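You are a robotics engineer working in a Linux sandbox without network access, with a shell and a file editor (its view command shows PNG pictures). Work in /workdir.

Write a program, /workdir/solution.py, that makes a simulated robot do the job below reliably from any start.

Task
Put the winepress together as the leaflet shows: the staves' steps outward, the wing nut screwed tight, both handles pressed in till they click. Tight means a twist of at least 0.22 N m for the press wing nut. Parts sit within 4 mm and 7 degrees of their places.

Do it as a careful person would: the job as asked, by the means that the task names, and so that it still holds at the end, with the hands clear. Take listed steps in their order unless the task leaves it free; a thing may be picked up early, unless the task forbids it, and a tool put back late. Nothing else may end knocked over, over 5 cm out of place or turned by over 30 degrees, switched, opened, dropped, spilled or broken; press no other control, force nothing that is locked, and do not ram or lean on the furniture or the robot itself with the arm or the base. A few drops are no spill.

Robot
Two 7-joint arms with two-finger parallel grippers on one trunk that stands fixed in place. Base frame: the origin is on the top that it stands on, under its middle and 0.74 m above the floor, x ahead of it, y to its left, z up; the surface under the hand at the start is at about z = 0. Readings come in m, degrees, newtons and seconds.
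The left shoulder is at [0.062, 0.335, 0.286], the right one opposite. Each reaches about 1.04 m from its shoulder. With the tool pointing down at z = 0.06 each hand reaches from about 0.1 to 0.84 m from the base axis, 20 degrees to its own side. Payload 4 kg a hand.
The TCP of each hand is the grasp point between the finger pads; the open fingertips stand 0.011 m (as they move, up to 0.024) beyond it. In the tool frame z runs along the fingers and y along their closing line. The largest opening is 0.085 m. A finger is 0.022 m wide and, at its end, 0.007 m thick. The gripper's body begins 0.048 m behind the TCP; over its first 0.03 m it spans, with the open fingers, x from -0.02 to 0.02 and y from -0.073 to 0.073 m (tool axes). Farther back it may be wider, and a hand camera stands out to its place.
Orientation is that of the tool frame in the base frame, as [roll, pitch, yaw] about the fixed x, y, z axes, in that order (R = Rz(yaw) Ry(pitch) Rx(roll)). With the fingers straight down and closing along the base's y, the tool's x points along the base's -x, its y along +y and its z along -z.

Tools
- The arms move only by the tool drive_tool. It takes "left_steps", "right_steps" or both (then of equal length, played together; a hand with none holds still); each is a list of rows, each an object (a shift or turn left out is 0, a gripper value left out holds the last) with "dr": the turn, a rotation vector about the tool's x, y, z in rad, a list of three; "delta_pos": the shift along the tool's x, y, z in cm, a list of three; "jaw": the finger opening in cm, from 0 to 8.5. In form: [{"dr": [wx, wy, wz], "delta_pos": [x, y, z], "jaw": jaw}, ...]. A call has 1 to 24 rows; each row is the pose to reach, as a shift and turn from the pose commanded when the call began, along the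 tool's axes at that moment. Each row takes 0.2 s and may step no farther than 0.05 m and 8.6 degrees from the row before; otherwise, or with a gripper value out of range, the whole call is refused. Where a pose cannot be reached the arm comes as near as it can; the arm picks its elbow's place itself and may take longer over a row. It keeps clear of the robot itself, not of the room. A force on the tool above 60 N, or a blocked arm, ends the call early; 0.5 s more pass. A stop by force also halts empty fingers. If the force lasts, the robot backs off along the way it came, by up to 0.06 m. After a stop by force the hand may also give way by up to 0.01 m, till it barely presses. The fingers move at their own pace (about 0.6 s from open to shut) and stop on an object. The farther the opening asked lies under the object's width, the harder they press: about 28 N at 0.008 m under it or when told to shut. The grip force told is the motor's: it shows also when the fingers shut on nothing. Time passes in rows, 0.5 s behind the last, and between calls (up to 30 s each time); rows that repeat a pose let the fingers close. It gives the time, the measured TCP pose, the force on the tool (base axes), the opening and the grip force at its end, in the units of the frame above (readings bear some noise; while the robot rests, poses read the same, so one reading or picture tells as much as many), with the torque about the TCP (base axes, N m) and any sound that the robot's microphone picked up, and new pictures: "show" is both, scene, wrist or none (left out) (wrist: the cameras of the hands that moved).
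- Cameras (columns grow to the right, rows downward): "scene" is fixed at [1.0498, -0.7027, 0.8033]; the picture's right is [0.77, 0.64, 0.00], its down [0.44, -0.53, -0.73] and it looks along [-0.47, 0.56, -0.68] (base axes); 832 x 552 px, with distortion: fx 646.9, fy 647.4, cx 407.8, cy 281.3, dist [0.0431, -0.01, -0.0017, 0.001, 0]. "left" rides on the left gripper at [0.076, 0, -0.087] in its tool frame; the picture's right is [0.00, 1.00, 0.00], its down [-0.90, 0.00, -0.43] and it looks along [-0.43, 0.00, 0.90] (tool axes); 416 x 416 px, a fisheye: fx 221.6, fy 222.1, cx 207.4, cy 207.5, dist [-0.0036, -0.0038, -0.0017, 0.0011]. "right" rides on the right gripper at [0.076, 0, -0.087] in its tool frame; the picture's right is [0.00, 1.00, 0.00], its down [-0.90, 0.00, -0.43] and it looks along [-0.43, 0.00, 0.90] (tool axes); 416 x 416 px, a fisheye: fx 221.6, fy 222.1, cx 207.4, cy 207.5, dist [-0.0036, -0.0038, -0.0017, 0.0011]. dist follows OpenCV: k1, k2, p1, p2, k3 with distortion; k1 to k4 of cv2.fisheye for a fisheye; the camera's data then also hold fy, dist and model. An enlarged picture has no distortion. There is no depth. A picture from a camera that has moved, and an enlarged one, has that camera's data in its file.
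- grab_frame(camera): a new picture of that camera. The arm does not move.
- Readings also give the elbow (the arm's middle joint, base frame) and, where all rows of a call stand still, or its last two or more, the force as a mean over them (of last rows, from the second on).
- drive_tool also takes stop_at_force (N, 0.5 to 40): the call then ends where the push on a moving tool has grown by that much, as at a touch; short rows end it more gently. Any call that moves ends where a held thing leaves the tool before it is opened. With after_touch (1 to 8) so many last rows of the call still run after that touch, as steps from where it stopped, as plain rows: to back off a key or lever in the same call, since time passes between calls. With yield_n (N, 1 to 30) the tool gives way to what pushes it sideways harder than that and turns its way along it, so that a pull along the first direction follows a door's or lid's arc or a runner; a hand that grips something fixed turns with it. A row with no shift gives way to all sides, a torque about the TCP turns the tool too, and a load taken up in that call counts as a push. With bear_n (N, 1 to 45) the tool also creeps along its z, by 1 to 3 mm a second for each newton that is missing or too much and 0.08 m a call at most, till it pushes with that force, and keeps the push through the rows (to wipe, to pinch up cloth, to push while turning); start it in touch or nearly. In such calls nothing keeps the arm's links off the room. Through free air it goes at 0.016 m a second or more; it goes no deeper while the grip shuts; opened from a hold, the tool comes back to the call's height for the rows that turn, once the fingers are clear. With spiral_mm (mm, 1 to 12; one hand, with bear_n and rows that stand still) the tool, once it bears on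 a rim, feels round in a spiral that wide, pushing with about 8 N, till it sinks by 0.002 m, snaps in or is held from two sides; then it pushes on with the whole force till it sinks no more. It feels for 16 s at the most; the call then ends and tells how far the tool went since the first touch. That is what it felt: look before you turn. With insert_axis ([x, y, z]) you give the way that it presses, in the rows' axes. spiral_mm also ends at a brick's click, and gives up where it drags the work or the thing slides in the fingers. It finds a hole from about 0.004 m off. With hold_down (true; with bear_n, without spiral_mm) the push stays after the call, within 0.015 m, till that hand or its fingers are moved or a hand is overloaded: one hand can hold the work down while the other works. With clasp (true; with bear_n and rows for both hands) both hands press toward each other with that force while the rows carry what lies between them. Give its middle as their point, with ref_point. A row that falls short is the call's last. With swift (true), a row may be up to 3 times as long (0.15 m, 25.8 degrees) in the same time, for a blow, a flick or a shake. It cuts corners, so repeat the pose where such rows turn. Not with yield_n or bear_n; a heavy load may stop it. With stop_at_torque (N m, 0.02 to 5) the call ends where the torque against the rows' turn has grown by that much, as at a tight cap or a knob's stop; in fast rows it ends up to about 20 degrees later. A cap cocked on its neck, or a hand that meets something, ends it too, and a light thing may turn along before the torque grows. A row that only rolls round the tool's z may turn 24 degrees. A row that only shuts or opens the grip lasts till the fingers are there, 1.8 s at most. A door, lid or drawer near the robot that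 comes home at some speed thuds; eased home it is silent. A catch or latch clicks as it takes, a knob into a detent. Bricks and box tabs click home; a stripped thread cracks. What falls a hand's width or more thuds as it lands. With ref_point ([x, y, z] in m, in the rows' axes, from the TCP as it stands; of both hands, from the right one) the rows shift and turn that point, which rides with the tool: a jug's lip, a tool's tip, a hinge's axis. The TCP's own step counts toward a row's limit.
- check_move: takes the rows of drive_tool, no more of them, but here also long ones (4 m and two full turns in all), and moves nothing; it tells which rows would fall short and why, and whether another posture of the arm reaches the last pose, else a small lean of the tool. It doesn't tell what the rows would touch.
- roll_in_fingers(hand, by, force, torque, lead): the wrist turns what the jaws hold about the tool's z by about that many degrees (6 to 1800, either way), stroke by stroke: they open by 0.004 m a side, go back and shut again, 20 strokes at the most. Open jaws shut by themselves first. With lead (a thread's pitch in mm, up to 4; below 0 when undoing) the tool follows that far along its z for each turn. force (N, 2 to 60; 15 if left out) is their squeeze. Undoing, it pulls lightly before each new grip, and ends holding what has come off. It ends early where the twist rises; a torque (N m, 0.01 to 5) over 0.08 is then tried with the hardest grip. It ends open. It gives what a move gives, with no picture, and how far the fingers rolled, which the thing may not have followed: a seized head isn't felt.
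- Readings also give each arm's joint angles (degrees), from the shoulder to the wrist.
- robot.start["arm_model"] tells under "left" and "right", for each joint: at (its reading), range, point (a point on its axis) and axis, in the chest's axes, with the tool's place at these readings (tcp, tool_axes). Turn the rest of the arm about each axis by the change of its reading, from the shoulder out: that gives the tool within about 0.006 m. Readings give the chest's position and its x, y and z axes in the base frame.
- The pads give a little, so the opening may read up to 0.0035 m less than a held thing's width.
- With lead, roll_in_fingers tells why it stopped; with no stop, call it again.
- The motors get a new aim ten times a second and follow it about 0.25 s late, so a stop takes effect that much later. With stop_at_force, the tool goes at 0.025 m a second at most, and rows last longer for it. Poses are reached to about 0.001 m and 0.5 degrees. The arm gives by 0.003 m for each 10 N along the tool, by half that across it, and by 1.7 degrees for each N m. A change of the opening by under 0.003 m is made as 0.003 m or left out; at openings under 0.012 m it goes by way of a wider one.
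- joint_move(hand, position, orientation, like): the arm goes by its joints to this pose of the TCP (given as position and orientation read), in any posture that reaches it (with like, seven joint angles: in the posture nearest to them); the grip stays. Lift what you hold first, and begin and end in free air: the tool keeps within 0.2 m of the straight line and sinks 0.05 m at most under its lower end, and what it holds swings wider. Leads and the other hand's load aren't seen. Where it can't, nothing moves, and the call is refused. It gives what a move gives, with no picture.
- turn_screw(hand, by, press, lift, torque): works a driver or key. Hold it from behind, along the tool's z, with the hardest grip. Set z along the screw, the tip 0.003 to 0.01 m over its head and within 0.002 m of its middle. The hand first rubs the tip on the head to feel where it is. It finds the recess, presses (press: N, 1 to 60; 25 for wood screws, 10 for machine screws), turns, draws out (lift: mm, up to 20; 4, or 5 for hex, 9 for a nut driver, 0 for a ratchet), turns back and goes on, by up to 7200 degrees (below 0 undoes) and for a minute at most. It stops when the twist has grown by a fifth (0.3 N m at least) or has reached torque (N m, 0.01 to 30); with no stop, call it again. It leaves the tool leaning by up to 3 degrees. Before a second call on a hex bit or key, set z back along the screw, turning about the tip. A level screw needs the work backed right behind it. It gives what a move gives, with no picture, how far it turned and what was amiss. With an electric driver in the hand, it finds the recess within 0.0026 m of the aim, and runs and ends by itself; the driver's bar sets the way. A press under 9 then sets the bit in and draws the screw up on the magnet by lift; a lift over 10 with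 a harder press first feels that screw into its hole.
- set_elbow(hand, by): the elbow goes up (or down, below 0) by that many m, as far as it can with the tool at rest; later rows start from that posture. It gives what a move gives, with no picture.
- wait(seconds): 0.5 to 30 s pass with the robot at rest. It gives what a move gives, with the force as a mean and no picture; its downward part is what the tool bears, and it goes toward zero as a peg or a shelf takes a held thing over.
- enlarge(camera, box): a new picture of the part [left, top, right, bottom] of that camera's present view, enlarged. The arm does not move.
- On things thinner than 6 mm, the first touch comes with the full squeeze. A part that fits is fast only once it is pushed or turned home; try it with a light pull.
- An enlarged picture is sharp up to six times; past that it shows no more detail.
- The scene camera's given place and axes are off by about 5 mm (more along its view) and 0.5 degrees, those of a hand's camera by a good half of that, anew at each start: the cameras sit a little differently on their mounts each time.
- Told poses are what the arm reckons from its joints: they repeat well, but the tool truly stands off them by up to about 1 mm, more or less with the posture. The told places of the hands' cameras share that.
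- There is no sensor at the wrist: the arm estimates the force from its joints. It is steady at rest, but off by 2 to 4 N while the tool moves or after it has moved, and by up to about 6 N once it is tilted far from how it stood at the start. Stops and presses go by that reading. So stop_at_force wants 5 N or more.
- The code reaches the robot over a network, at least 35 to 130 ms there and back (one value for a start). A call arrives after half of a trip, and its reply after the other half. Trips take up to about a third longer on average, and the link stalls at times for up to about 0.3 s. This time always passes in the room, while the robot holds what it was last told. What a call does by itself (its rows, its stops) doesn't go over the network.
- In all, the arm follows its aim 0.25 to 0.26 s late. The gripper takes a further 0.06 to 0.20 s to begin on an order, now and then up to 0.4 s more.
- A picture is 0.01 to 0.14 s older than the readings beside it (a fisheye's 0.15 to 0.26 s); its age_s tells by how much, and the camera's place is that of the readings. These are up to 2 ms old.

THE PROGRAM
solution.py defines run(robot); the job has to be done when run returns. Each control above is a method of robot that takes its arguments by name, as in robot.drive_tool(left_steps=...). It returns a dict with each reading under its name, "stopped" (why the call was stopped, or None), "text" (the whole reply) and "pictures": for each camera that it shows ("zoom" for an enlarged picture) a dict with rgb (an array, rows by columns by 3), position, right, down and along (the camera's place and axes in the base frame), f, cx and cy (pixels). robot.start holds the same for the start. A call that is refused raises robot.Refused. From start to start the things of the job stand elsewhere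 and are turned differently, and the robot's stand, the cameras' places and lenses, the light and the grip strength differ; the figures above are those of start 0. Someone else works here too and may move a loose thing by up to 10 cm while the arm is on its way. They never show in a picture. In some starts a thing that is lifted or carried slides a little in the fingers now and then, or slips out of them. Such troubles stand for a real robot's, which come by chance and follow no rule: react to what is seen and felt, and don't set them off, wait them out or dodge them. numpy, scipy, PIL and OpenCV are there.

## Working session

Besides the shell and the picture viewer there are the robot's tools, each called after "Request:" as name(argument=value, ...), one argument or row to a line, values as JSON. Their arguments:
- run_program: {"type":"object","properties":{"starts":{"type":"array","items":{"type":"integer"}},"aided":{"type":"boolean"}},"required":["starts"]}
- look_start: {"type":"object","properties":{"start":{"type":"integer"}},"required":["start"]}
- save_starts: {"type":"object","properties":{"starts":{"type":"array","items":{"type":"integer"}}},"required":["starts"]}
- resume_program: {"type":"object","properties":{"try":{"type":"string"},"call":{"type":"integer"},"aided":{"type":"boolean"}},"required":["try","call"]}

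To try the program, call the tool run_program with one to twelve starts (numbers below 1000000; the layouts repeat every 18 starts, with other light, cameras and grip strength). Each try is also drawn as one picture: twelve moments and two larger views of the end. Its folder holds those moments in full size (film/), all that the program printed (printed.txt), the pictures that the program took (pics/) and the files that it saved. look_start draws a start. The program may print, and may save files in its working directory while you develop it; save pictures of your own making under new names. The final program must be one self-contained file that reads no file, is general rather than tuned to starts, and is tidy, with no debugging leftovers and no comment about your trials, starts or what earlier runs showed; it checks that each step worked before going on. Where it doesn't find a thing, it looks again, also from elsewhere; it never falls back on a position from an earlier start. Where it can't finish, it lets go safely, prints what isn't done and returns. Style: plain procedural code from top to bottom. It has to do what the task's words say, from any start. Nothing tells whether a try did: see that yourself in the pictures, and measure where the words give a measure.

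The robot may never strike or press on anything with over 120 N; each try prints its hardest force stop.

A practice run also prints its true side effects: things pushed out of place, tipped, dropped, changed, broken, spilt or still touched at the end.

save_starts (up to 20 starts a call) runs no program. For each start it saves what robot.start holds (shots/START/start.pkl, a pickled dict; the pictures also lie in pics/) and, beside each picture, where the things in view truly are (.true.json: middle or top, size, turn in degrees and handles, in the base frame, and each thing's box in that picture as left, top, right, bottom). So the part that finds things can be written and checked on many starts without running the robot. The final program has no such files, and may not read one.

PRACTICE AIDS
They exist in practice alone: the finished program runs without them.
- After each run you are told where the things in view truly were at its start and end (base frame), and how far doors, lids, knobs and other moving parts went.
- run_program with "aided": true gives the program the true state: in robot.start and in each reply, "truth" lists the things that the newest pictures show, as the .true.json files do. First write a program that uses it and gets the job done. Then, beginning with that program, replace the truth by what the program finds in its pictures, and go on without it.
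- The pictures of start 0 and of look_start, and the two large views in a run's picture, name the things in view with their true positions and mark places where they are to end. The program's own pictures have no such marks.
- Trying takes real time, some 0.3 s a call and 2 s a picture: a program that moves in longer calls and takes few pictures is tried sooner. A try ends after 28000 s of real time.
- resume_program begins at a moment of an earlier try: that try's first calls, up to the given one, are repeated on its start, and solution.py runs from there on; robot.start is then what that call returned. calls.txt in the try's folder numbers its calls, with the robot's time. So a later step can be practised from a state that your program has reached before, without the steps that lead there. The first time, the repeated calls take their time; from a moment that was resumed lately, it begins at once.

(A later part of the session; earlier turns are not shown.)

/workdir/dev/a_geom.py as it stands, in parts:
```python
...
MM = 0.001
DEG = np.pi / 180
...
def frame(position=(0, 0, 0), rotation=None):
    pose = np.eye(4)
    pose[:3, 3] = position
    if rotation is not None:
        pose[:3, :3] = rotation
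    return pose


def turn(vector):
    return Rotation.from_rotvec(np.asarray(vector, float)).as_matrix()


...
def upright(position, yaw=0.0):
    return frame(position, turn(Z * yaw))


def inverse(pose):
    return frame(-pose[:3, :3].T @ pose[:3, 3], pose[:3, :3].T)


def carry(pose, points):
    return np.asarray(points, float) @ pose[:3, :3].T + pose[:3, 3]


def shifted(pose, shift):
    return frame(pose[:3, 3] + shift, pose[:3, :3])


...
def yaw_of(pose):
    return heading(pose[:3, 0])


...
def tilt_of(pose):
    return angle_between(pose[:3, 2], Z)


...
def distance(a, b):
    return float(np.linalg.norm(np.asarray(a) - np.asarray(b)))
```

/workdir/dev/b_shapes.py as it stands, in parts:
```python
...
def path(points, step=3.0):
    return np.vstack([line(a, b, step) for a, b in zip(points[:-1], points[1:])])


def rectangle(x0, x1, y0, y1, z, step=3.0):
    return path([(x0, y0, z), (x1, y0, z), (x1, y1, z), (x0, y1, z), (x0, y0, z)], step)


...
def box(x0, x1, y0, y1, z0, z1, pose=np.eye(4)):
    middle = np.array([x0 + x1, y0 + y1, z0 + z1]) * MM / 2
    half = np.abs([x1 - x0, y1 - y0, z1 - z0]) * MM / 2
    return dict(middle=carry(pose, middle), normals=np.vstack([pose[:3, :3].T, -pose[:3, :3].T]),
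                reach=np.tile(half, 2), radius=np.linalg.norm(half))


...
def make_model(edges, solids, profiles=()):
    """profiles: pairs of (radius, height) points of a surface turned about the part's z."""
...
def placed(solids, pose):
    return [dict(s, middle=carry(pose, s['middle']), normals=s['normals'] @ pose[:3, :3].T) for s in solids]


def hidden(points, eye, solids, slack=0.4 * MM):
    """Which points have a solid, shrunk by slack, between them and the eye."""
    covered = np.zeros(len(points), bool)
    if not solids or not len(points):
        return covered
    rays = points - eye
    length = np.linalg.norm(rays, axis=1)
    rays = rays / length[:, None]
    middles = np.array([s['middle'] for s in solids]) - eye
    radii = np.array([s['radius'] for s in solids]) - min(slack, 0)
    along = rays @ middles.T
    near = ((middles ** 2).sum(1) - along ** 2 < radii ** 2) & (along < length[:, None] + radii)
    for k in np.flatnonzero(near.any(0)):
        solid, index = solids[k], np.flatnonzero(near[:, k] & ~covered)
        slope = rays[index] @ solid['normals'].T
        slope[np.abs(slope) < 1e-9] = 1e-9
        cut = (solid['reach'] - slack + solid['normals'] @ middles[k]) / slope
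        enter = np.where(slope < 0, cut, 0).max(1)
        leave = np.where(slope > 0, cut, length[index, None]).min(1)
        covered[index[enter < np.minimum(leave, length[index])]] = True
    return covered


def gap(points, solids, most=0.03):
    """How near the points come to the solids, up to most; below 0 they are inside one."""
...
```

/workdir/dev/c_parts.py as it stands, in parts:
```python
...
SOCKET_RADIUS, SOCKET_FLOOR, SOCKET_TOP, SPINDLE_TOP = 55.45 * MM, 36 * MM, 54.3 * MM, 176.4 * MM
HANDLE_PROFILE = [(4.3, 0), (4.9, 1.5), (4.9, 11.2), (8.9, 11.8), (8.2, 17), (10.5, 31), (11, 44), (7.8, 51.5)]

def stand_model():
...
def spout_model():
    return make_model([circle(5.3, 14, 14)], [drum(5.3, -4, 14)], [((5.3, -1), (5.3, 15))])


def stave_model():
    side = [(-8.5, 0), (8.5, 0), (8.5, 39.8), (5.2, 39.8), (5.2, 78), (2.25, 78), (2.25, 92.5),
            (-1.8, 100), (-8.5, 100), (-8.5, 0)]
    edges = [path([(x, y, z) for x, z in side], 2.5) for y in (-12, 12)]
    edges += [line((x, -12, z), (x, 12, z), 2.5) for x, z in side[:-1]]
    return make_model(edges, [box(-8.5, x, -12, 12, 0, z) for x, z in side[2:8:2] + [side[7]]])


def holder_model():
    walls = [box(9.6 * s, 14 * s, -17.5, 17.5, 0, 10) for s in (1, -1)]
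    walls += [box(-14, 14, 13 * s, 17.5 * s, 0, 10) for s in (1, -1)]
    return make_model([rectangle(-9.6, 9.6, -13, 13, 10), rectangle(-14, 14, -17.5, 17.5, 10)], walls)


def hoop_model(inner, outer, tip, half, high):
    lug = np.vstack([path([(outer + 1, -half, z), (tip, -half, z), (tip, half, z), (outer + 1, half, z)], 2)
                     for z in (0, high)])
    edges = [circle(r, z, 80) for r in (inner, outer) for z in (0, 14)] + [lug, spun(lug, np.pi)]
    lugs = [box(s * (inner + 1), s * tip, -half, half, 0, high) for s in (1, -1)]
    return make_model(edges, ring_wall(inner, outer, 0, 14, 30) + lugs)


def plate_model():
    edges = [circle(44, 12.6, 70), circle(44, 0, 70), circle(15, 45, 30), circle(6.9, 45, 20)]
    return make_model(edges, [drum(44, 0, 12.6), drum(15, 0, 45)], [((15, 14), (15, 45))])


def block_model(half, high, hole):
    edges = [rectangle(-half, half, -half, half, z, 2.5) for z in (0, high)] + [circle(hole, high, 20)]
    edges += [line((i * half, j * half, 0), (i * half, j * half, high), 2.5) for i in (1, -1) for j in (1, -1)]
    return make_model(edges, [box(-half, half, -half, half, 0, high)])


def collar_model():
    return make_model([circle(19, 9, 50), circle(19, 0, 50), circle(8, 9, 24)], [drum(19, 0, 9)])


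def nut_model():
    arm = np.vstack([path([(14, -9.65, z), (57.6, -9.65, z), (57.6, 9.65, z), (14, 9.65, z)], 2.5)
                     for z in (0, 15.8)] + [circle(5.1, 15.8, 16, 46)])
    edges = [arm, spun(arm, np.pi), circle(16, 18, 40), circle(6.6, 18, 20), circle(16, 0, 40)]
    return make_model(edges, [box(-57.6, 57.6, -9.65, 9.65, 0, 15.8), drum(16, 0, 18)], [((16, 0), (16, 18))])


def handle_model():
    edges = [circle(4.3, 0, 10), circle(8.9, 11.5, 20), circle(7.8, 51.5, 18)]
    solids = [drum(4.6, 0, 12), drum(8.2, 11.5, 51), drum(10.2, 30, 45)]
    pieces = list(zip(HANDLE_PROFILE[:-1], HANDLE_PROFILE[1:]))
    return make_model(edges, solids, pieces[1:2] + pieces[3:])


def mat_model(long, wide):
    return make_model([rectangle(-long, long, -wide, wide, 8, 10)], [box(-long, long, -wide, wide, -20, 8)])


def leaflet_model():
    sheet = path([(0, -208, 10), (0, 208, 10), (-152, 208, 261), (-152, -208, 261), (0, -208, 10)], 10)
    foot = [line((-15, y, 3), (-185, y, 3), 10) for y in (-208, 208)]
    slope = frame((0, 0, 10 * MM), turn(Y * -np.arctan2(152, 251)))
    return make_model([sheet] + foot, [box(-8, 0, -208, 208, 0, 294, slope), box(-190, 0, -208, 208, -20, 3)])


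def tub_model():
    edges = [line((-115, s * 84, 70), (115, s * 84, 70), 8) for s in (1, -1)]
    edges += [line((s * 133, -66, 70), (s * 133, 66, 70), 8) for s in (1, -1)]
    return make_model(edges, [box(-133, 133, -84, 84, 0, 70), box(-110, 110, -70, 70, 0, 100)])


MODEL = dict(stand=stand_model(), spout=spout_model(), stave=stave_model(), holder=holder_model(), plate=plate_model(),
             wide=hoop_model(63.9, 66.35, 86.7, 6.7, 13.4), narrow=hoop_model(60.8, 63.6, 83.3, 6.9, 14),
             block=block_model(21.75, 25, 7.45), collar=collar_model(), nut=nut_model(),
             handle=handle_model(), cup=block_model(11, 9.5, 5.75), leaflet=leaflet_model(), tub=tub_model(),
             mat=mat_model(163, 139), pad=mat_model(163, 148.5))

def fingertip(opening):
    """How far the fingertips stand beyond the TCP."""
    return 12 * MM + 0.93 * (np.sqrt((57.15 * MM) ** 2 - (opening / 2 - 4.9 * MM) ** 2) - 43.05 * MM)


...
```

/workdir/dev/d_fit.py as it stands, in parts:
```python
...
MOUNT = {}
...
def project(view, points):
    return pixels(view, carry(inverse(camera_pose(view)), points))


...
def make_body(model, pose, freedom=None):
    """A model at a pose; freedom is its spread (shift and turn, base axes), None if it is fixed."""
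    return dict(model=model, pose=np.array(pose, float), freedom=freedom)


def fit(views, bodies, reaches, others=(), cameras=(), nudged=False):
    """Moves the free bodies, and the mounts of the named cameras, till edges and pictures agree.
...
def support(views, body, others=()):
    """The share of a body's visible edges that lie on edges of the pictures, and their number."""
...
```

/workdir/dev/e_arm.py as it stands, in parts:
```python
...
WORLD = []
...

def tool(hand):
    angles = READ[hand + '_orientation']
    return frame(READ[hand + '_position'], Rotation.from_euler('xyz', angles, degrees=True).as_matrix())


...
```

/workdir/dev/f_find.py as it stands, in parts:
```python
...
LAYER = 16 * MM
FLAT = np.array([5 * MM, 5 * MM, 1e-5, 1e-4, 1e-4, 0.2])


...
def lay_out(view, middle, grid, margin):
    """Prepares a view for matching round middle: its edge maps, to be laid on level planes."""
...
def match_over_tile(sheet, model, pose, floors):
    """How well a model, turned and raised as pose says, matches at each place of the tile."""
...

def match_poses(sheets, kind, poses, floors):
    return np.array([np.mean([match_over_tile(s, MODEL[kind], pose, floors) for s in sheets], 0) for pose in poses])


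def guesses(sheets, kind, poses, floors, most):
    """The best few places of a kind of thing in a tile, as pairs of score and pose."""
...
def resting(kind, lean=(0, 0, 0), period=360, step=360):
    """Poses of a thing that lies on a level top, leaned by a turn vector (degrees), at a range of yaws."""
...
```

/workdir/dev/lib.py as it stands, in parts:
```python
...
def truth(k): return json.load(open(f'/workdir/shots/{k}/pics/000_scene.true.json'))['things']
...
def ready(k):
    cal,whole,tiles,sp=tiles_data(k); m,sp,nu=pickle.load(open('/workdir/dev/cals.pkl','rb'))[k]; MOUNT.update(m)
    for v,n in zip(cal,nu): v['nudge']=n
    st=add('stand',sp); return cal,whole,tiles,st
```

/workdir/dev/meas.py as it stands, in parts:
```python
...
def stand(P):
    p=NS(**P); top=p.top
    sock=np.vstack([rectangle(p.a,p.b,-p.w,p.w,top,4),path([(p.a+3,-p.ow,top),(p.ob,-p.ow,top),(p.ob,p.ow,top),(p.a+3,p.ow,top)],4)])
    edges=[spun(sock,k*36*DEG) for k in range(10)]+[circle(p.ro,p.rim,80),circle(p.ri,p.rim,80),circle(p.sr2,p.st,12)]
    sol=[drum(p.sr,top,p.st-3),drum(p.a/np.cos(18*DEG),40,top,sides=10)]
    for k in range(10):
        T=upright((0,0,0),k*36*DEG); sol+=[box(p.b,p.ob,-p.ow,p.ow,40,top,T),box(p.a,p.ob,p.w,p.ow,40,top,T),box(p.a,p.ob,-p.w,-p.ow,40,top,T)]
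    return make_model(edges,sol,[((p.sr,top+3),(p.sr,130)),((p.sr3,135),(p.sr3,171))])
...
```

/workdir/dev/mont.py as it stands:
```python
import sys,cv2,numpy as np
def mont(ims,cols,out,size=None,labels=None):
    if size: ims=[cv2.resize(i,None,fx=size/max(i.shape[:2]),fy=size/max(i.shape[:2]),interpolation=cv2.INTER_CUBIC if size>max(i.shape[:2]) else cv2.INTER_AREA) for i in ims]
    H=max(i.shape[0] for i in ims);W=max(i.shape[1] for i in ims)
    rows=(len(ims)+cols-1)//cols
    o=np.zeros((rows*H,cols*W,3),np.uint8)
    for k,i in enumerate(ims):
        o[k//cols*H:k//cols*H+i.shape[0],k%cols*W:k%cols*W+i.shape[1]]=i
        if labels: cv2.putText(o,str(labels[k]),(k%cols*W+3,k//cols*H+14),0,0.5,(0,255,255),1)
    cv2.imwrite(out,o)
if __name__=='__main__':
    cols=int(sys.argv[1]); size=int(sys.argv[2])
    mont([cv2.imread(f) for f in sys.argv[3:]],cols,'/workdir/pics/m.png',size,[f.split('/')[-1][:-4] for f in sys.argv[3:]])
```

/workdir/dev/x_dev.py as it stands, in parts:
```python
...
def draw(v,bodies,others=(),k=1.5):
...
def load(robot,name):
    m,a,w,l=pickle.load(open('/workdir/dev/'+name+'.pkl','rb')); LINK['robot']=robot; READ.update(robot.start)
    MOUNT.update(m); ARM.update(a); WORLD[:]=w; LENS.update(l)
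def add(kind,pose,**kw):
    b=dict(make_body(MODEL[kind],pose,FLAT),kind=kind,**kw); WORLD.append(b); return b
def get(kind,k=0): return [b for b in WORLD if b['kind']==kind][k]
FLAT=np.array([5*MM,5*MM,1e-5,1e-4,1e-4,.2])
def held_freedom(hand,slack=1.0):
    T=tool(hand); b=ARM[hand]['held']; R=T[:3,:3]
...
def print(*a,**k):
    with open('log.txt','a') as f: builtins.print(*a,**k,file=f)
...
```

```bash
cd /workdir; cat >> dev/f_find.py <<'E'


def new_body(kind, pose, freedom=None):
    return dict(make_body(MODEL[kind], pose, freedom), kind=kind)


def points_of(body, pose=None):
    return carry(body['pose'] if pose is None else pose, body['model']['points'])


def overlapping(body, others):
    """Whether a body stands where one of the others already is."""
    middle = carry(body['pose'], body['model']['middle'])
    for known in others:
        apart = distance(middle, carry(known['pose'], known['model']['middle']))
        if apart < body['model']['radius'] + known['model']['radius']:
            depth = min(gap(carry(inverse(a['pose']), points_of(b)), a['model']['solids'])
                        for a, b in ((body, known), (known, body)))
            if depth < -3 * MM or apart < 12 * MM:
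                return True
    return False
E
cat > /tmp/t7.py <<'E'
exec(open('/workdir/dev/lib.py').read())
big=pickle.load(open('/workdir/dev/big.pkl','rb'))
RESTS=dict(stave=[resting('stave',step=15)],wide=[resting('wide',period=180,step=5)],narrow=[resting('narrow',period=180,step=5)],plate=[resting('plate')],block=[resting('block',period=90,step=10)],collar=[resting('collar')],nut=[resting('nut',period=180,step=6)],handle=[resting('handle'),resting('handle',(0,84,0),step=10)],cup=[resting('cup',period=90,step=15)])
LOOSE=np.array([4*MM,4*MM,3*MM,.1,.1,.2])
res={}
for k in map(int,sys.argv[1:]):
    cal,whole,tiles,st=ready(k); t0=time.time(); C=[]; tf=0
    for kind in ('leaflet','tub'): add(kind,big[k,kind])
    for (x,y),views in tiles.items():
        sheets=[lay_out(v,np.array([x,y,0]),2*MM,.11) for v in views]
        for kind,rs in RESTS.items():
            for poses in rs:
                for sc,p in guesses(sheets,kind,poses,[0,.008],12 if kind=='stave' else 3):
                    if sc<.05: continue
                    b=new_body(kind,p,LOOSE); b['sc']=sc; b['views']=views
                    if overlapping(b,WORLD): continue
                    t1=time.time(); fit(views,[b],[3*MM,2*MM,1.2*MM],WORLD); tf+=time.time()-t1; C.append(b)
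    print(k,'time',round(time.time()-t0),'fits',len(C),round(tf))
    C.sort(key=lambda b:-b['support']); A=[]
    for b in C:
        if b['support']>.5 and not overlapping(b,A): A.append(b)
    T=truth(k)
    for b in A:
        m=carry(b['pose'],b['model']['middle']); d=min((distance(m,t['centre']),t['name']) for t in T)
        print('  ',b['kind'].ljust(7),np.round(m*1000),f"tilt {tilt_of(b['pose'])/DEG:.0f} yaw {yaw_of(b['pose'])/DEG:.0f} sc {b['sc']:.2f} sup {b['support']:.2f} {b['shown']}",[round(support([v],b,WORLD+A)[0],2) for v in b['views']],(d[1][-6:],round(d[0]*1000,1)) if d[0]<.015 else '', np.round(carry(inverse(big[k,'pad']),m)*1000) if b['kind']=='cup' else '')
E
python3 /tmp/t7.py 0 13
```

```text
0 time 40 fits 507 9
   handle  [209. 108.  19.] tilt 82 yaw -72 sc 0.14 sup 1.00 8 [1.0, 0.0]  
   cup     [508. 131.  13.] tilt 1 yaw -3 sc 0.38 sup 0.94 158 [0.95, 0.94]  [ -56. -105.   13.]
   block   [ 515. -257.   21.] tilt 1 yaw -0 sc 0.36 sup 0.91 259 [0.97, 0.86] (' block', 0.6) 
   cup     [444. 134.  13.] tilt 0 yaw -3 sc 0.35 sup 0.89 155 [0.86, 0.92]  [-121. -105.   13.]
   plate   [ 459. -470.   31.] tilt 0 yaw -10 sc 0.39 sup 0.89 356 [0.85, 0.93] (' plate', 0.4) 
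   stave   [ 684. -299.   58.] tilt 0 yaw 1 sc 0.23 sup 0.88 304 [0.88, 0.88] (' stave', 0.7) 
   nut     [679. 372.  18.] tilt 1 yaw 134 sc 0.33 sup 0.88 450 [0.91, 0.85]  
   stave   [ 685. -356.   60.] tilt 1 yaw 1 sc 0.19 sup 0.86 299 [0.84, 0.87] (' stave', 1.9) 
   collar  [ 417. -289.   14.] tilt 1 yaw 0 sc 0.45 sup 0.84 204 [0.81, 0.87] ('collar', 0.8) 
   stave   [ 615. -243.   59.] tilt 0 yaw 0 sc 0.26 sup 0.83 259 [0.98, 0.8] (' stave', 0.7) 
   stave   [ 615. -356.   59.] tilt 1 yaw 1 sc 0.24 sup 0.82 254 [0.96, 0.79] (' stave', 1.2) 
   stave   [ 615. -299.   59.] tilt 1 yaw 1 sc 0.26 sup 0.82 254 [0.96, 0.8] (' stave', 1.0) 
   stave   [ 685. -244.   58.] tilt 0 yaw 1 sc 0.22 sup 0.80 347 [0.8, 0.8] (' stave', 0.7) 
   narrow  [487. 292.  14.] tilt 1 yaw 87 sc 0.28 sup 0.77 617 [0.81, 0.73]  
   block   [ 486. -382.   20.] tilt 3 yaw 16 sc 0.27 sup 0.77 259 [0.76, 0.78] (' block', 1.7) 
   stave   [ 686. -468.   59.] tilt 3 yaw 3 sc 0.17 sup 0.76 363 [0.73, 0.79] (' stave', 2.0) 
   wide    [651. 173.  15.] tilt 0 yaw 87 sc 0.19 sup 0.73 592 [0.71, 0.76] ('e hoop', 0.3) 
   stave   [ 614. -467.   59.] tilt 0 yaw -2 sc 0.20 sup 0.73 364 [0.63, 0.77] (' stave', 1.4) 
   stave   [ 683. -410.   57.] tilt 1 yaw -1 sc 0.17 sup 0.73 357 [0.68, 0.78] (' stave', 1.9) 
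   collar  [ 357. -175.    8.] tilt 11 yaw -1 sc 0.08 sup 0.73 11 [0.4, 1.0]  
   handle  [516. 181.  19.] tilt 81 yaw -179 sc 0.24 sup 0.71 124 [0.67, 0.75]  
   handle  [451. 169.  18.] tilt 84 yaw 19 sc 0.23 sup 0.70 131 [0.75, 0.64]  
   stave   [ 614. -411.   59.] tilt 0 yaw 0 sc 0.22 sup 0.69 259 [0.51, 0.74] (' stave', 1.2) 
   collar  [299. 143.  12.] tilt 7 yaw -0 sc 0.07 sup 0.65 17 [0.65, 0.0]  
   cup     [ 367. -226.   14.] tilt 17 yaw -8 sc 0.12 sup 0.63 83 [0.83, 0.49]  [-178. -469.   14.]
   stave   [634. 577.  56.] tilt 5 yaw 109 sc 0.16 sup 0.59 363 [0.27, 0.88]  
   stave   [543. 519.  64.] tilt 3 yaw 89 sc 0.11 sup 0.57 314 [0.73, 0.41]  
   collar  [ 357. -221.    1.] tilt 3 yaw 0 sc 0.08 sup 0.55 57 [0.58, 0.46]  
   handle  [ 714. -335.    9.] tilt 89 yaw 144 sc 0.13 sup 0.55 128 [0.72, 0.45]  
   stave   [642. 554.  57.] tilt 2 yaw 108 sc 0.12 sup 0.54 363 [0.28, 0.76]  
   stave   [ 599. -459.   46.] tilt 0 yaw -2 sc 0.14 sup 0.52 325 [0.32, 0.63]  
   stave   [ 600. -432.   51.] tilt 3 yaw 152 sc 0.12 sup 0.51 272 [0.29, 0.43]  
   block   [536.  47.  12.] tilt 3 yaw -0 sc 0.10 sup 0.50 236 [0.53, 0.47]  
   handle  [255. 210.  12.] tilt 75 yaw -89 sc 0.12 sup 0.50 58 [0.5, 0.0]  
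13 time 40 fits 474 8
   stave   [ 278. -287.   58.] tilt 0 yaw 176 sc 0.15 sup 0.95 87 [0.95, 0.0]  
   plate   [ 481. -465.   31.] tilt 0 yaw -2 sc 0.40 sup 0.91 349 [0.86, 0.97] (' plate', 2.0) 
   cup     [503. 118.  13.] tilt 2 yaw -1 sc 0.31 sup 0.90 157 [0.86, 0.95]  [ -56. -106.   13.]
   block   [ 513. -259.   20.] tilt 1 yaw -0 sc 0.38 sup 0.90 259 [0.92, 0.89] (' block', 2.4) 
   nut     [668. 383.  15.] tilt 18 yaw 170 sc 0.21 sup 0.90 455 [0.85, 0.94]  
   collar  [ 417. -346.   13.] tilt 0 yaw -0 sc 0.41 sup 0.89 205 [0.87, 0.9] ('collar', 2.2) 
   stave   [ 683. -357.   58.] tilt 0 yaw -1 sc 0.19 sup 0.88 322 [0.89, 0.88] (' stave', 2.3) 
   stave   [ 683. -245.   58.] tilt 0 yaw -1 sc 0.21 sup 0.88 349 [0.86, 0.89] (' stave', 2.9) 
   block   [ 207. -276.   21.] tilt 1 yaw -2 sc 0.12 sup 0.88 59 [0.91, 0.0]  
   block   [ 494. -353.   21.] tilt 2 yaw 8 sc 0.41 sup 0.86 259 [0.99, 0.76] (' block', 3.1) 
   handle  [438. 118.  34.] tilt 0 yaw -1 sc 0.25 sup 0.85 116 [0.84, 0.86]  
   stave   [ 614. -244.   58.] tilt 0 yaw -1 sc 0.22 sup 0.84 259 [0.94, 0.81] (' stave', 2.0) 
   stave   [ 614. -300.   59.] tilt 0 yaw -1 sc 0.23 sup 0.83 254 [0.81, 0.86] (' stave', 2.0) 
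   stave   [ 684. -300.   59.] tilt 1 yaw -0 sc 0.22 sup 0.83 268 [0.97, 0.77] (' stave', 1.5) 
   collar  [ 217. -598.   12.] tilt 4 yaw -0 sc 0.06 sup 0.82 11 [0.82, 0.0]  
   stave   [ 612. -415.   57.] tilt 2 yaw -1 sc 0.20 sup 0.80 259 [0.49, 0.9] (' stave', 4.9) 
   narrow  [473. 278.  15.] tilt 0 yaw 90 sc 0.31 sup 0.79 628 [0.71, 0.87]  
   stave   [ 614. -468.   59.] tilt 1 yaw -2 sc 0.15 sup 0.78 370 [0.76, 0.81] (' stave', 1.7) 
   stave   [ 683. -413.   58.] tilt 1 yaw -1 sc 0.14 sup 0.78 357 [0.66, 0.88] (' stave', 2.4) 
   stave   [ 613. -358.   57.] tilt 1 yaw -3 sc 0.20 sup 0.77 258 [0.69, 0.96] (' stave', 3.7) 
   wide    [668. 230.  14.] tilt 0 yaw 132 sc 0.17 sup 0.76 626 [0.58, 0.95] ('e hoop', 2.7) 
   handle  [514. 168.  19.] tilt 85 yaw -13 sc 0.20 sup 0.75 127 [0.6, 0.9]  
   stave   [ 683. -469.   59.] tilt 2 yaw -2 sc 0.17 sup 0.74 361 [0.7, 0.78] (' stave', 2.6) 
   cup     [ 603. -130.    4.] tilt 7 yaw 31 sc 0.14 sup 0.63 37 [0.63, 0.0]  [  45. -353.    4.]
   collar  [ 346. -170.    4.] tilt 5 yaw -0 sc 0.08 sup 0.63 30 [0.59, 0.67]  
   stave   [207.  83.  50.] tilt 8 yaw -79 sc 0.09 sup 0.61 109 [0.13, 0.74]  
   stave   [ 670. -432.   50.] tilt 1 yaw -122 sc 0.11 sup 0.60 352 [0.5, 0.74]  
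   handle  [ 713. -336.    9.] tilt 89 yaw 110 sc 0.14 sup 0.53 126 [0.65, 0.58]  
   collar  [354. 101.   4.] tilt 3 yaw -0 sc 0.08 sup 0.53 63 [0.47, 0.58]  
   stave   [ 596. -299.   57.] tilt 2 yaw 175 sc 0.10 sup 0.52 248 [0.66, 0.47]  
   stave   [ 583. -512.   56.] tilt 1 yaw -0 sc 0.10 sup 0.52 379 [0.45, 0.49]  
   cup     [419.  61.   6.] tilt 22 yaw -3 sc 0.13 sup 0.52 156 [0.61, 0.46]  [-140. -163.    6.]
   stave   [ 624. -340.   49.] tilt 2 yaw -126 sc 0.12 sup 0.52 287 [0.24, 0.69]  
   cup     [ 715. -300.    6.] tilt 14 yaw -1 sc 0.12 sup 0.51 157 [0.65, 0.44]  [ 158. -523.    6.]
```

```bash
cd /workdir; cp dev/f_find.py /tmp/f_old.py; python3 - <<'E'
s=open('/workdir/dev/b_shapes.py').read()
s=s.replace('''def hidden(points''','''def joined(model, part, pose):
    """A model with a part fixed to it at a pose."""
    rotation = pose[:3, :3]
    edges = np.hstack([carry(pose, part['edges'][:, :3]), part['edges'][:, 3:] @ rotation.T])
    both = dict(model, edges=np.vstack([model['edges'], edges]), solids=model['solids'] + placed(part['solids'], pose),
                points=np.vstack([model['points'], carry(pose, part['points'])]))
    if np.hypot(*pose[:2, 3]) < 2 * MM:
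        both['turned'] = np.vstack([model['turned'], part['turned'] + (0, pose[2, 3], 0, 0)])
    both['radius'] = np.linalg.norm(both['points'] - model['middle'], axis=1).max()
    return both


def hidden(points''')
open('/workdir/dev/b_shapes.py','w').write(s)

s=open('/workdir/dev/c_parts.py').read()
old=s[s.index("def mat_model"):s.index("def leaflet_model")]
s=s.replace(old,'''def mat_model(long, wide, fixture, places):
    mat = make_model([rectangle(-long, long, -wide, wide, 8, 8)], [box(-long, long, -wide, wide, -20, 8)])
    for x, y in places:
        mat = joined(mat, fixture, frame((x * MM, y * MM, MAT_TOP)))
    return mat


''')
old=s[s.index("MODEL = dict("):s.index("def fingertip")]
s=s.replace(old,'''MODEL = dict(stand=stand_model(), spout=spout_model(), stave=stave_model(), plate=plate_model(),
             wide=hoop_model(63.9, 66.35, 86.7, 6.7, 13.4), narrow=hoop_model(60.8, 63.6, 83.3, 6.9, 14),
             block=block_model(21.75, 25, 7.45), collar=collar_model(), nut=nut_model(), handle=handle_model(),
             rack=mat_model(163, 139, holder_model(), [(x, 56 * k) for x in (55, 125) for k in range(-2, 3)]),
             mat=mat_model(163, 148.5, block_model(11, 9.5, 5.75), [(-56, -105), (-121, -105)]),
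             leaflet=leaflet_model(), tub=tub_model())


''')
s=s.replace("HANDLE_PROFILE =","STAVE_TOP, MAT_TOP = 136 * MM, 8 * MM\nHANDLE_PROFILE =")
s=s.replace("make_model([rectangle(-9.6, 9.6, -13, 13, 10), rectangle(-14, 14, -17.5, 17.5, 10)], walls)","make_model([rectangle(-14, 14, -17.5, 17.5, 10, 7)], walls)")
open('/workdir/dev/c_parts.py','w').write(s)

s=open('/workdir/dev/f_find.py').read()
s=s[:s.index("def match_poses(")]+'''def match_poses(sheets, model, poses, floors):
    return np.array([np.mean([match_over_tile(s, model, pose, floors) for s in sheets], 0) for pose in poses])


def guesses(sheets, model, poses, floors, most):
    """The best few places of a model in a tile, as pairs of score and pose."""
    scores, sheet = match_poses(sheets, model, poses, floors), sheets[0]
    scores = scores.reshape(-1, *scores.shape[2:])
    best = scores.max(0)
    peaks = np.argwhere(best >= cv2.dilate(best, np.ones((9, 9))))
    found = []
    for i, j in sorted(peaks, key=lambda p: -best[p[0], p[1]])[:most]:
        which, floor = divmod(scores[:, i, j].argmax(), len(floors))
        place = sheet['plane'][i + sheet['pad'], j + sheet['pad']] + Z * floors[floor]
        found.append((best[i, j], shifted(poses[which], place)))
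    return found


def spins(stop, step, start=0):
    """Turns about z, in degrees, as poses."""
    return [upright((0, 0, 0), yaw * DEG) for yaw in np.arange(start, stop, step)]


def resting(kind, lean):
    """The pose of a part that lies on a level top over the origin, leaned by a turn vector in degrees."""
    pose, model = frame(rotation=turn(np.multiply(lean, DEG))), MODEL[kind]
    return shifted(pose, -np.r_[carry(pose, model['middle'])[:2], carry(pose, model['points'])[:, 2].min()])


def new_body(kind, pose, freedom=None):
    return dict(make_body(MODEL[kind], pose, freedom), kind=kind)


def known(*kinds):
    return [body for body in WORLD if body['kind'] in kinds]


def forget(body):
    WORLD[:] = [b for b in WORLD if b is not body]


def points_of(body):
    return carry(body['pose'], body['model']['points'])


def middle_of(body):
    return carry(body['pose'], body['model']['middle'])


def overlapping(body, others):
    """Whether a body stands where one of the others already is."""
    for rival in others:
        apart = distance(middle_of(body), middle_of(rival))
        if apart < body['model']['radius'] + rival['model']['radius']:
            depth = min(gap(carry(inverse(a['pose']), points_of(b)), a['model']['solids'], 0.0)
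                        for a, b in ((body, rival), (rival, body)))
            if depth < -4.5 * MM or apart < 12 * MM:
                return True
    return False


def merit(views, body):
    """How sure it is that a body is there: its support, less where little of it can be seen."""
    share, count = support(views, body, WORLD)
    whole = len(views) * (len(body['model']['edges']) + 2 * len(body['model']['turned']))
    return share * min(1, count / (0.35 * whole))


def align_cameras(stand, views):
    """Works out the stand's pose and how the cameras sit on their mounts from views of the stand."""
    sheets = [lay_out(view, stand['pose'][:3, 3], 1.5 * MM, 0.12) for view in views]
    poses = spins(36, 3)
    peaks = [match_poses([sheet], stand['model'], poses, [0]).max((1, 2, 3)) for sheet in sheets]
    pose = poses[np.sum(peaks, 0).argmax()]
    places = [guesses([sheet], stand['model'], [pose], [0], 1)[0][1][:3, 3] for sheet in sheets]
    stand['pose'] = shifted(pose, np.median(places, 0))
    for view, place in zip(views, places):
        view['nudge'][:3] = (stand['pose'][:3, 3] - place).clip(-0.02, 0.02) @ view['told'][:3, :3]
    fit(views, [stand], [3 * MM, 3 * MM, 2 * MM, 1.2 * MM, 1.2 * MM], cameras=tuple(MOUNT), nudged=True)


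def face_spout(stand, views):
    """Turns the stand by whole sockets till its spout is where the views show it."""
    spout = frame((0, -92 * MM, 38 * MM), turn(X * 90 * DEG))
    turns = [dict(stand, pose=stand['pose'] @ spin) for spin in spins(360, 36)]
    stand['pose'] = max(turns, key=lambda s: support(views, new_body('spout', s['pose'] @ spout), [s])[0]
                        + 3 * support(views, s)[0])['pose']


def find_furnishings(views):
    """The mats, the leaflet and the tub, from each camera's whole picture."""
    found = {kind: [] for kind in ('mat', 'rack', 'leaflet', 'tub')}
    for middle in TILES:
        sheets = [lay_out(views[camera], middle, 4 * MM, 0.36) for camera in (hand_for(middle), 'scene')]
        for kind in found:
            found[kind] += guesses(sheets, MODEL[kind], spins(13, 2, -12), [0], 2)
    for kind, places in found.items():
        bodies = [new_body(kind, pose, FLAT) for _, pose in sorted(places, key=lambda p: -p[0])[:5]]
        for body in bodies:
            fit(list(views.values()), [body], [8 * MM, 5 * MM, 3 * MM], WORLD)
        bodies = [b for b in bodies if all(distance(middle_of(b), middle_of(m)) > 0.15 for m in WORLD)]
        WORLD.extend(sorted([b for b in bodies if b['support'] > 0.4], key=lambda b: -b['support'])[:1])


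def candidates(views, middle, kinds, fallen):
    """Parts of these kinds that may lie in the tile round middle, fitted to the views."""
    sheets = [lay_out(view, middle, 2 * MM, 0.11) for view in views]
    found = []
    for kind in kinds:
        for lean, period, step in USUAL[kind] + FALLEN.get(kind, []) * fallen:
            poses = [spin @ resting(kind, lean) for spin in spins(period, step)]
            for score, pose in guesses(sheets, MODEL[kind], poses, [0, MAT_TOP], 2 + kinds[kind]):
                body = dict(new_body(kind, pose, LOOSE), views=views, score=score)
                if score > 0.07 and not overlapping(body, known('stand', 'leaflet', 'tub', *KIT)):
                    fit(views, [body], [3 * MM, 2 * MM, 1.2 * MM], WORLD)
                    found.append(body)
    return found


def missing():
    counts = {kind: count - len(known(kind)) - FITTED.count(kind) for kind, count in KIT.items()}
    return {kind: count for kind, count in counts.items() if count > 0}


def admit(found, least):
    """Adds the most convincing candidates to the known things, as far as such parts are missing."""
    for body in found:
        body['merit'] = merit(body['views'], body) if body['support'] > 0.45 else 0
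    for body in sorted(found, key=lambda b: -b['merit'] - b['score']):
        if body['merit'] + body['score'] > least and body['kind'] in missing() and not overlapping(body, WORLD):
            WORLD.append(body)
'''
s=s.replace("FLAT = np.array([5 * MM, 5 * MM, 1e-5, 1e-4, 1e-4, 0.2])\n",'''TILES = [np.array([x, y, 0]) for x in (0.3, 0.5, 0.7) for y in (-0.7, -0.5, -0.3, -0.1, 0.1, 0.3, 0.5)]
FLAT = np.array([5 * MM, 5 * MM, 1e-5, 1e-4, 1e-4, 0.2])
LOOSE = np.array([4 * MM, 4 * MM, 3 * MM, 0.1, 0.1, 0.2])
KIT = dict(stave=10, wide=1, narrow=1, plate=1, block=2, collar=1, nut=1, handle=2)
FITTED = []

# The ways a part can rest: its lean as a turn vector, and the range and step of its yaw, in degrees.
ERECT = (0, 0, 0)
USUAL = dict(stave=[(ERECT, 360, 15)], wide=[(ERECT, 180, 5)], narrow=[(ERECT, 180, 5)], plate=[(ERECT, 1, 1)],
             block=[(ERECT, 90, 10)], collar=[(ERECT, 1, 1)], nut=[(ERECT, 180, 6), ((0, 15, 0), 360, 8)],
             handle=[(ERECT, 1, 1), ((0, 84, 0), 360, 10)])
FALLEN = dict(stave=[(lean, 360, 5) for lean in ((0, -90, 0), (0, 95, 0), (90, 0, 0), (-90, 0, 0))],
              block=[((90, 0, 0), 180, 10)], handle=[((0, 65, 0), 360, 10), ((0, 103, 0), 360, 10)])
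''')
open('/workdir/dev/f_find.py','w').write(s)
s=open('/workdir/dev/e_arm.py').read()
s=s.replace('''def tool(hand):''','''def hand_for(point):
    return 'left' if point[1] > 0 else 'right'


def tool(hand):''')
open('/workdir/dev/e_arm.py','w').write(s)
s=open('/workdir/dev/x_dev.py').read()
s=s.replace("FLAT=np.array([5*MM,5*MM,1e-5,1e-4,1e-4,.2])\n","")
open('/workdir/dev/x_dev.py','w').write(s)
E
cat > /tmp/t8.py <<'E'
exec(open('/workdir/dev/lib.py').read())
for k in map(int,sys.argv[1:]):
    cal,whole,tiles,st=ready(k); t0=time.time(); C=[]
    find_furnishings(whole); s=f'{k}: '+' '.join(f"{b['kind']} {np.round(b['pose'][:2,3]*1000)} {b['support']:.2f}" for b in WORLD[1:])
    m0=MOUNT['scene']['offset'].copy()
    fit(cal+list(whole.values()),list(WORLD),[3*MM,2*MM,2*MM],cameras=tuple(MOUNT),nudged=True); d=MOUNT['scene']['offset']-m0
    print(s,d[:3]*1000,d[3:]/DEG,round(time.time()-t0))
    for (x,y),views in tiles.items(): C+=candidates(views,np.array([x,y,0]),dict(KIT),False)
    admit(C,.7); T=truth(k); A=known(*KIT); err=[]
    for b in A:
        d=min((distance(middle_of(b),t['centre']),t['name']) for t in T)
        if b['kind'] in('stave','plate','block','collar','wide'): err.append(d[0]*1000)
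    for kind in KIT:
        rest=[b['merit']+b['score'] for b in C if b['kind']==kind and not any(distance(middle_of(b),middle_of(a))<.012 and a['kind']==kind for a in A)]
        print(f"  {kind} {[round(float(b['merit']+b['score']),2) for b in known(kind)][-2:]}/{max(rest,default=0):.2f}",[round(tilt_of(b['pose'])/DEG) for b in known(kind) if tilt_of(b['pose'])>.1] or '',end='')
    print('\n   missing',missing(),'err',round(np.mean(err),1),round(max(err),1),round(time.time()-t0),flush=True)
    pickle.dump(([{n:v for n,v in b.items() if n not in('views','model')} for b in WORLD],MOUNT),open(f'/workdir/dev/world{k}.pkl','wb'))
E
(OMP_NUM_THREADS=1 python3 /tmp/t8.py 0 1 2 3 4 5 6 7 > /tmp/a.txt 2>&1 &) ; OMP_NUM_THREADS=1 python3 /tmp/t8.py 8 9 10 11 13 14 16 17 > /tmp/b.txt 2>&1; sleep 15; cat /tmp/a.txt /tmp/b.txt
```

```text
0: mat [570. 233.] 0.80 rack [ 560. -354.] 0.59 leaflet [374. -29.] 0.74 tub [ 367. -628.] 0.97 [ 5.7  -3.19 -0.52] [-0.16 -0.28  0.13] 15
  stave [0.98, 0.96]/0.83   wide [0.87]/0.78   narrow [1.07]/0.72   plate [1.26]/0.08   block [1.21, 1.15]/0.60   collar [1.28]/0.62   nut [1.22]/0.72   handle [0.92, 0.9]/0.70 [84, 81]
   missing {} err 1.3 1.7 58
1: mat [560. 274.] 0.76 rack [ 562. -305.] 0.63 leaflet [360. -17.] 0.73 tub [ 373. -578.] 0.88 [ 1.85 -5.93  0.43] [-0.31 -0.07 -0.04] 16
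  stave [1.02, 0.97]/0.74   wide [1.07]/0.78   narrow [1.11]/0.83   plate [1.32]/0.09   block [1.33, 1.13]/0.71 [12]  collar [1.43]/0.61   nut [1.28]/0.54   handle [0.94]/0.79 [84]
   missing {'handle': 1} err 2.0 5.4 59
2: mat [466. 287.] 0.71 rack [ 461. -305.] 0.57 leaflet [263. -12.] 0.77 tub [ 267. -579.] 0.99 [-1.41 -1.09  3.18] [-0.07  0.11  0.01] 15
  stave [1.01, 1.0]/0.67   wide [1.05]/0.80   narrow []/0.95   plate [1.19]/0.22   block [0.95]/1.12 [13]  collar [1.13]/0.55   nut [1.16]/0.53   handle [0.72, 0.71]/1.14 [74, 83]
   missing {'stave': 1, 'narrow': 1, 'block': 1} err 3.8 10.8 59
3: mat [512. 279.] 0.81 rack [ 509. -306.] 0.49 leaflet [311.  17.] 0.73 tub [ 319. -581.] 0.91 [-2.6   1.43  1.32] [0.08 0.16 0.05] 14
  stave [0.92, 0.87]/0.77   wide [1.04]/0.81   narrow [1.11]/0.69   plate [1.2]/0.26   block [1.22, 1.05]/0.67   collar [1.28]/0.66   nut [1.17]/0.71   handle [1.1, 1.02]/0.77 [83, 85]
   missing {} err 1.8 2.7 58
4: mat [561. 374.] 0.73 rack [ 564. -206.] 0.54 leaflet [364.  41.] 0.73 tub [ 369. -480.] 0.98 [-1.   -2.33  1.25] [-0.14  0.07 -0.07] 15
  stave [1.0, 0.95]/0.71   wide [1.08]/0.77   narrow [1.18]/0.83   plate [1.33]/0.08   block [1.29, 1.24]/0.73   collar [1.28]/0.61   nut [1.1]/0.64 [11]  handle [1.17, 0.72]/0.85 
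   missing {} err 1.2 2.0 54
5: mat [514. 281.] 0.78 rack [ 506. -308.] 0.59 leaflet [321. -74.] 0.77 tub [ 319. -578.] 0.96 [ 0.   -2.61  0.58] [-0.15  0.01 -0.02] 15
  stave [0.98, 0.88]/0.92   wide [1.07]/0.77   narrow [1.09]/0.84   plate [1.21]/0.09   block [1.25, 1.05]/0.72   collar [1.28]/0.68   nut [1.15]/0.57   handle [1.04, 0.98]/0.77 [84, 84]
   missing {} err 1.8 3.4 57
6: mat [561. 276.] 0.82 rack [ 560. -304.] 0.66 leaflet [370.   8.] 0.71 tub [ 369. -578.] 0.83 [ 1.77 -7.01  0.21] [-0.35 -0.07 -0.03] 16
  stave [1.0, 0.97]/0.80   wide [1.03]/0.93   narrow [1.01]/0.80   plate [1.26]/0.09   block [1.27, 1.21]/0.67   collar [1.34]/0.59   nut [1.23]/0.61   handle [1.06, 0.93]/0.75 [83, 84]
   missing {} err 2.8 5.0 62
7: mat [461. 276.] 0.75 rack [ 461. -304.] 0.57 leaflet [264. -35.] 0.80 tub [ 276. -578.] 0.90 [-1.29 -0.07 -0.43] [-0.02  0.08 -0.08] 16
  stave [1.04, 1.03]/0.68   wide [1.11]/0.85   narrow [1.15]/0.81   plate [1.28]/0.28   block [1.33, 1.12]/0.64   collar [1.32]/0.59   nut [1.2]/0.43 [7]  handle [1.1, 1.09]/0.71 [83, 84]
   missing {} err 1.6 2.6 63
8: mat [511. 276.] 0.74 rack [ 511. -304.] 0.63 leaflet [312. -25.] 0.77 tub [ 319. -578.] 0.99 [ 4.6  -5.12 -0.12] [-0.21 -0.16 -0.09] 15
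  stave [0.91, 0.87]/0.77   wide [1.01]/0.75   narrow [1.04]/0.79   plate [1.27]/0.27   block [1.02, 0.91]/0.58   collar [1.34]/0.67   nut [1.15]/0.64   handle [1.08]/0.76 [81]
   missing {'handle': 1} err 1.6 2.4 59
9: mat [560. 226.] 0.71 rack [ 559. -354.] 0.60 leaflet [369. -72.] 0.72 tub [ 367. -628.] 0.99 [-0.31 -6.13 -3.08] [-0.25  0.03  0.03] 15
  stave [0.96, 0.75]/0.95   wide [0.89]/0.79   narrow [1.07]/0.62   plate [1.22]/0.08   block [1.16, 1.0]/0.69 [18]  collar [1.26]/0.66   nut [1.1]/0.61 [11]  handle [1.17, 0.82]/0.77 [84]
   missing {} err 28.3 396.7 60
10: mat [516. 297.] 0.65 rack [ 511. -305.] 0.57 leaflet [312. -79.] 0.79 tub [ 318. -574.] 0.73 [-0.91 -1.03  1.8 ] [-0.05  0.06 -0.01] 16
  stave [1.0, 0.89]/0.81   wide [1.05]/0.77   narrow [1.06]/0.81   plate [1.19]/0.69   block [1.21, 0.92]/0.68 [14]  collar [1.13]/0.63   nut [1.19]/0.73   handle [1.03, 0.8]/1.19 [90]
   missing {} err 1.8 3.7 58
11: mat [533. 269.] 0.76 rack [ 509. -304.] 0.64 leaflet [311.  10.] 0.71 tub [ 318. -578.] 0.97 [ 0.1  -9.71  1.04] [-0.52  0.02 -0.19] 15
  stave [0.83, 0.81]/0.98   wide [0.98]/0.85   narrow [1.09]/0.79   plate [1.28]/0.08   block [1.33, 1.09]/0.70   collar [1.36]/0.66   nut [1.26]/0.56   handle [1.12, 1.01]/0.81 [84, 84]
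   missing {} err 8.1 76.6 58
13: mat [559. 224.] 0.66 rack [ 559. -356.] 0.60 leaflet [366. -91.] 0.70 tub [ 372. -631.] 0.88 [ 0.83 -1.33  0.9 ] [-0.09 -0.02 -0.1 ] 15
  stave [0.98, 0.96]/0.72   wide [0.97]/0.88   narrow [1.1]/0.74   plate [1.3]/0.28   block [1.35, 1.35]/0.65   collar [1.34]/0.64   nut [1.13]/0.48 [17]  handle [1.03, 0.75]/1.18 [84, 7]
   missing {} err 3.2 6.6 57
14: mat [560. 326.] 0.78 rack [ 561. -254.] 0.50 leaflet [364.  96.] 0.72 tub [ 374. -528.] 0.95 [-3.44  1.84  2.75] [ 0.08  0.21 -0.05] 15
  stave [1.04, 1.03]/0.68   wide [0.86]/0.85   narrow [1.05]/0.77   plate [1.28]/0.25   block [1.13, 1.13]/0.72   collar [1.31]/0.63   nut [1.07]/0.64 [8]  handle [1.05, 0.99]/0.78 [84, 84]
   missing {} err 2.3 3.5 58
16: mat [511. 375.] 0.72 rack [ 510. -205.] 0.53 leaflet [309.  48.] 0.74 tub [ 320. -479.] 0.97 [-0.82 -1.85  2.37] [-0.09  0.05 -0.16] 16
  stave [1.06, 1.05]/0.76   wide [1.07]/0.74   narrow [1.05]/0.86   plate [1.2]/0.09   block [1.19, 0.73]/1.23   collar [1.28]/0.61   nut [1.07]/0.61 [9]  handle [1.22, 1.04]/0.81 [83, 85]
   missing {} err 7.9 91.9 63
17: mat [512. 326.] 0.78 rack [ 511. -254.] 0.57 leaflet [322.  28.] 0.74 tub [ 320. -528.] 0.91 [ 2.53 -2.86 -0.9 ] [-0.16 -0.12 -0.03] 16
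  stave [0.97, 0.96]/0.75   wide [1.09]/0.75   narrow [1.1]/0.81   plate [1.28]/0.22   block [1.19, 1.18]/0.62   collar [1.23]/0.62   nut [1.2]/0.70   handle [1.11, 1.04]/0.77 [85, 83]
   missing {} err 2.1 2.8 64
```

```bash
cd /workdir; python3 - <<'E'
s=open('/workdir/dev/f_find.py').read()
s=s.replace('''def overlapping(body, others):
    """Whether a body stands where one of the others already is."""
    for rival in others:''','''def overlapping(body):
    """Whether a body stands where a known thing already is."""
    for rival in known('stand', 'leaflet', 'tub', *KIT):''')
s=s.replace("not overlapping(body, known('stand', 'leaflet', 'tub', *KIT))","not overlapping(body)").replace("overlapping(body, WORLD)","overlapping(body)")
s=s.replace("    share, count = support(views, body, WORLD)","    share, count = support(views, body, known('stand', 'leaflet', 'tub', *KIT))")
s=s.replace("fit(views, [body], [3 * MM, 2 * MM, 1.2 * MM], WORLD)\n                    found","fit(views, [body], [3 * MM, 2 * MM, 1.2 * MM], WORLD)\n                    found")
open('/workdir/dev/f_find.py','w').write(s)
s=open('/tmp/t8.py').read()
s=s.replace("    fit(cal+list(whole.values()),list(WORLD),[3*MM,2*MM,2*MM],cameras=tuple(MOUNT),nudged=True); d=MOUNT['scene']['offset']-m0\n    print(s,d[:3]*1000,d[3:]/DEG,round(time.time()-t0))\n","    print(k,end='')\n")
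s=s.replace("print('\\n   missing'","print(' missing'")
s+='''    ims=[]
    for b in known('handle'):
        for v in b['views']:
            im=draw(v,[b],WORLD,3); c=((project(v,middle_of(b))+.5)*3).astype(int); im=cv2.copyMakeBorder(im,150,150,150,150,0); ims.append(im[c[1]:c[1]+300,c[0]:c[0]+300])
    mont(ims,4,f'/workdir/pics/h{k}.png',240,[k]*4)
'''
open('/tmp/t8.py','w').write(s)
E
(OMP_NUM_THREADS=1 python3 /tmp/t8.py 0 1 2 3 4 5 6 7 > /tmp/a.txt 2>&1 &) ; OMP_NUM_THREADS=1 python3 /tmp/t8.py 8 9 10 11 13 14 16 17 > /tmp/b.txt 2>&1; sleep 15; cat /tmp/a.txt /tmp/b.txt | sed 's/  */ /g'; python3 - <<'E'
import sys; sys.path.insert(0,'/workdir/dev')
from mont import *
mont([cv2.imread(f'/workdir/pics/h{k}.png') for k in (0,1,2,3,4,5,6,7,8,9,10,11,13,14,16,17)],2,'/workdir/pics/m.png')
E
```

```text
0 stave [0.91, 0.91]/0.78 wide [0.92]/0.75 narrow [1.01]/0.63 plate [1.28]/0.08 block [1.26, 1.08]/0.60 collar [1.29]/0.59 nut [1.21]/0.75 handle [0.95, 0.93]/0.70 [81, 84] missing {} err 1.1 2.5 64
1 stave [0.97, 0.84]/0.88 wide [1.07]/0.72 narrow [1.1]/0.81 plate [1.32]/0.09 block [1.34, 1.13]/0.66 [11] collar [1.46]/0.58 nut [1.29]/0.13 handle [1.0, 0.78]/0.77 [84, 83] missing {} err 1.9 7.2 64
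2 stave [0.98, 0.96]/0.64 wide [1.09]/0.79 narrow [1.08]/0.82 plate [1.25]/0.09 block [1.27, 1.05]/0.76 [13] collar [1.3]/0.58 nut [1.2]/0.55 handle [1.14, 1.05]/0.77 missing {'stave': 1} err 1.2 3.7 61
3 stave [0.92, 0.85]/0.77 wide [1.02]/0.80 narrow [1.06]/0.71 plate [1.2]/0.24 block [1.12, 1.06]/0.71 collar [1.29]/0.62 nut [1.14]/0.72 handle [1.1, 1.01]/0.83 [81, 85] missing {} err 2.1 2.7 61
4 stave [0.92, 0.8]/0.71 wide [1.05]/0.79 narrow [1.14]/0.83 plate [1.36]/0.08 block [1.25, 1.22]/0.72 collar [1.24]/0.60 nut [1.11]/0.59 [11] handle [1.12, 1.02]/0.78 [84] missing {} err 2.1 13.1 59
5 stave [0.93, 0.91]/0.90 wide [1.08]/0.72 narrow [1.11]/0.81 plate [1.23]/0.09 block [1.25, 1.07]/0.70 collar [1.31]/0.62 nut [1.14]/0.56 handle [1.04, 0.96]/0.83 [84, 85] missing {} err 2.0 4.3 62
6 stave [0.89, 0.89]/0.81 wide [1.06]/0.82 narrow [1.1]/0.79 plate [1.24]/0.08 block [1.24, 1.16]/0.67 collar [1.35]/0.59 nut [1.24]/0.12 handle [1.13, 0.93]/0.75 [83, 84] missing {} err 2.7 8.9 60
7 stave [1.0, 0.97]/0.68 wide [1.07]/0.87 narrow [1.15]/0.80 plate [1.28]/0.18 block [1.31, 1.09]/0.58 collar [1.31]/0.55 nut [1.17]/0.51 [7] handle [1.14, 1.1]/0.71 [83, 84] missing {} err 1.4 2.2 62
8 stave [0.85, 0.84]/0.77 wide [1.01]/0.75 narrow [1.07]/0.78 plate [1.25]/0.09 block [1.07, 0.94]/0.59 collar [1.32]/0.59 nut [1.2]/0.72 handle [1.09, 0.7]/0.73 [81, 88] missing {} err 1.2 1.8 63
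9 stave [0.91, 0.9]/0.76 wide [0.91]/0.76 narrow [1.11]/0.67 plate [1.23]/0.08 block [1.25, 1.09]/0.67 [18] collar [1.28]/0.61 nut [1.1]/0.69 [11] handle [1.09, 0.77]/0.75 [83] missing {} err 1.5 4.5 62
10 stave [0.98, 0.76]/0.78 wide [1.12]/0.73 narrow [1.13]/0.90 plate [1.28]/0.68 block [1.33, 1.03]/0.71 [14] collar [1.34]/0.60 nut [1.23]/0.64 handle [1.15, 1.15]/0.79 missing {} err 3.1 31.7 60
11 stave [0.91, 0.84]/0.81 wide [0.99]/0.63 narrow [1.11]/0.76 plate [1.28]/0.26 block [1.28, 1.21]/0.67 collar [1.35]/0.65 nut [1.22]/0.56 handle [1.14, 0.97]/0.80 [84, 83] missing {} err 8.2 77.0 61
13 stave [0.92, 0.91]/0.89 wide [0.9]/0.86 narrow [1.1]/0.69 plate [1.31]/0.08 block [1.25, 1.24]/0.59 collar [1.3]/0.56 nut [1.11]/0.49 [18] handle [1.11, 0.95]/0.71 [85] missing {} err 2.7 6.1 61
14 stave [1.03, 1.03]/0.67 wide [0.88]/0.83 narrow [1.06]/0.76 plate [1.33]/0.25 block [1.18, 1.07]/0.75 collar [1.29]/0.60 nut [1.09]/0.67 [7] handle [1.04, 1.02]/0.85 [84, 83] missing {} err 1.3 3.1 62
16 stave [1.01, 1.0]/0.73 wide [1.06]/0.70 narrow [1.06]/0.86 plate [1.27]/0.17 block [1.25, 1.17]/0.69 collar [1.33]/0.62 nut [1.08]/0.61 [9] handle [1.21, 1.02]/0.69 [83, 85] missing {} err 1.2 2.5 59
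17 stave [0.87, 0.73]/0.68 wide [1.1]/0.73 narrow [1.08]/0.79 plate [1.27]/0.09 block [1.15, 1.14]/0.61 collar [1.23]/0.53 nut [1.21]/0.70 handle [1.08, 1.05]/0.69 [85, 83] missing {} err 3.7 29.7 60
```

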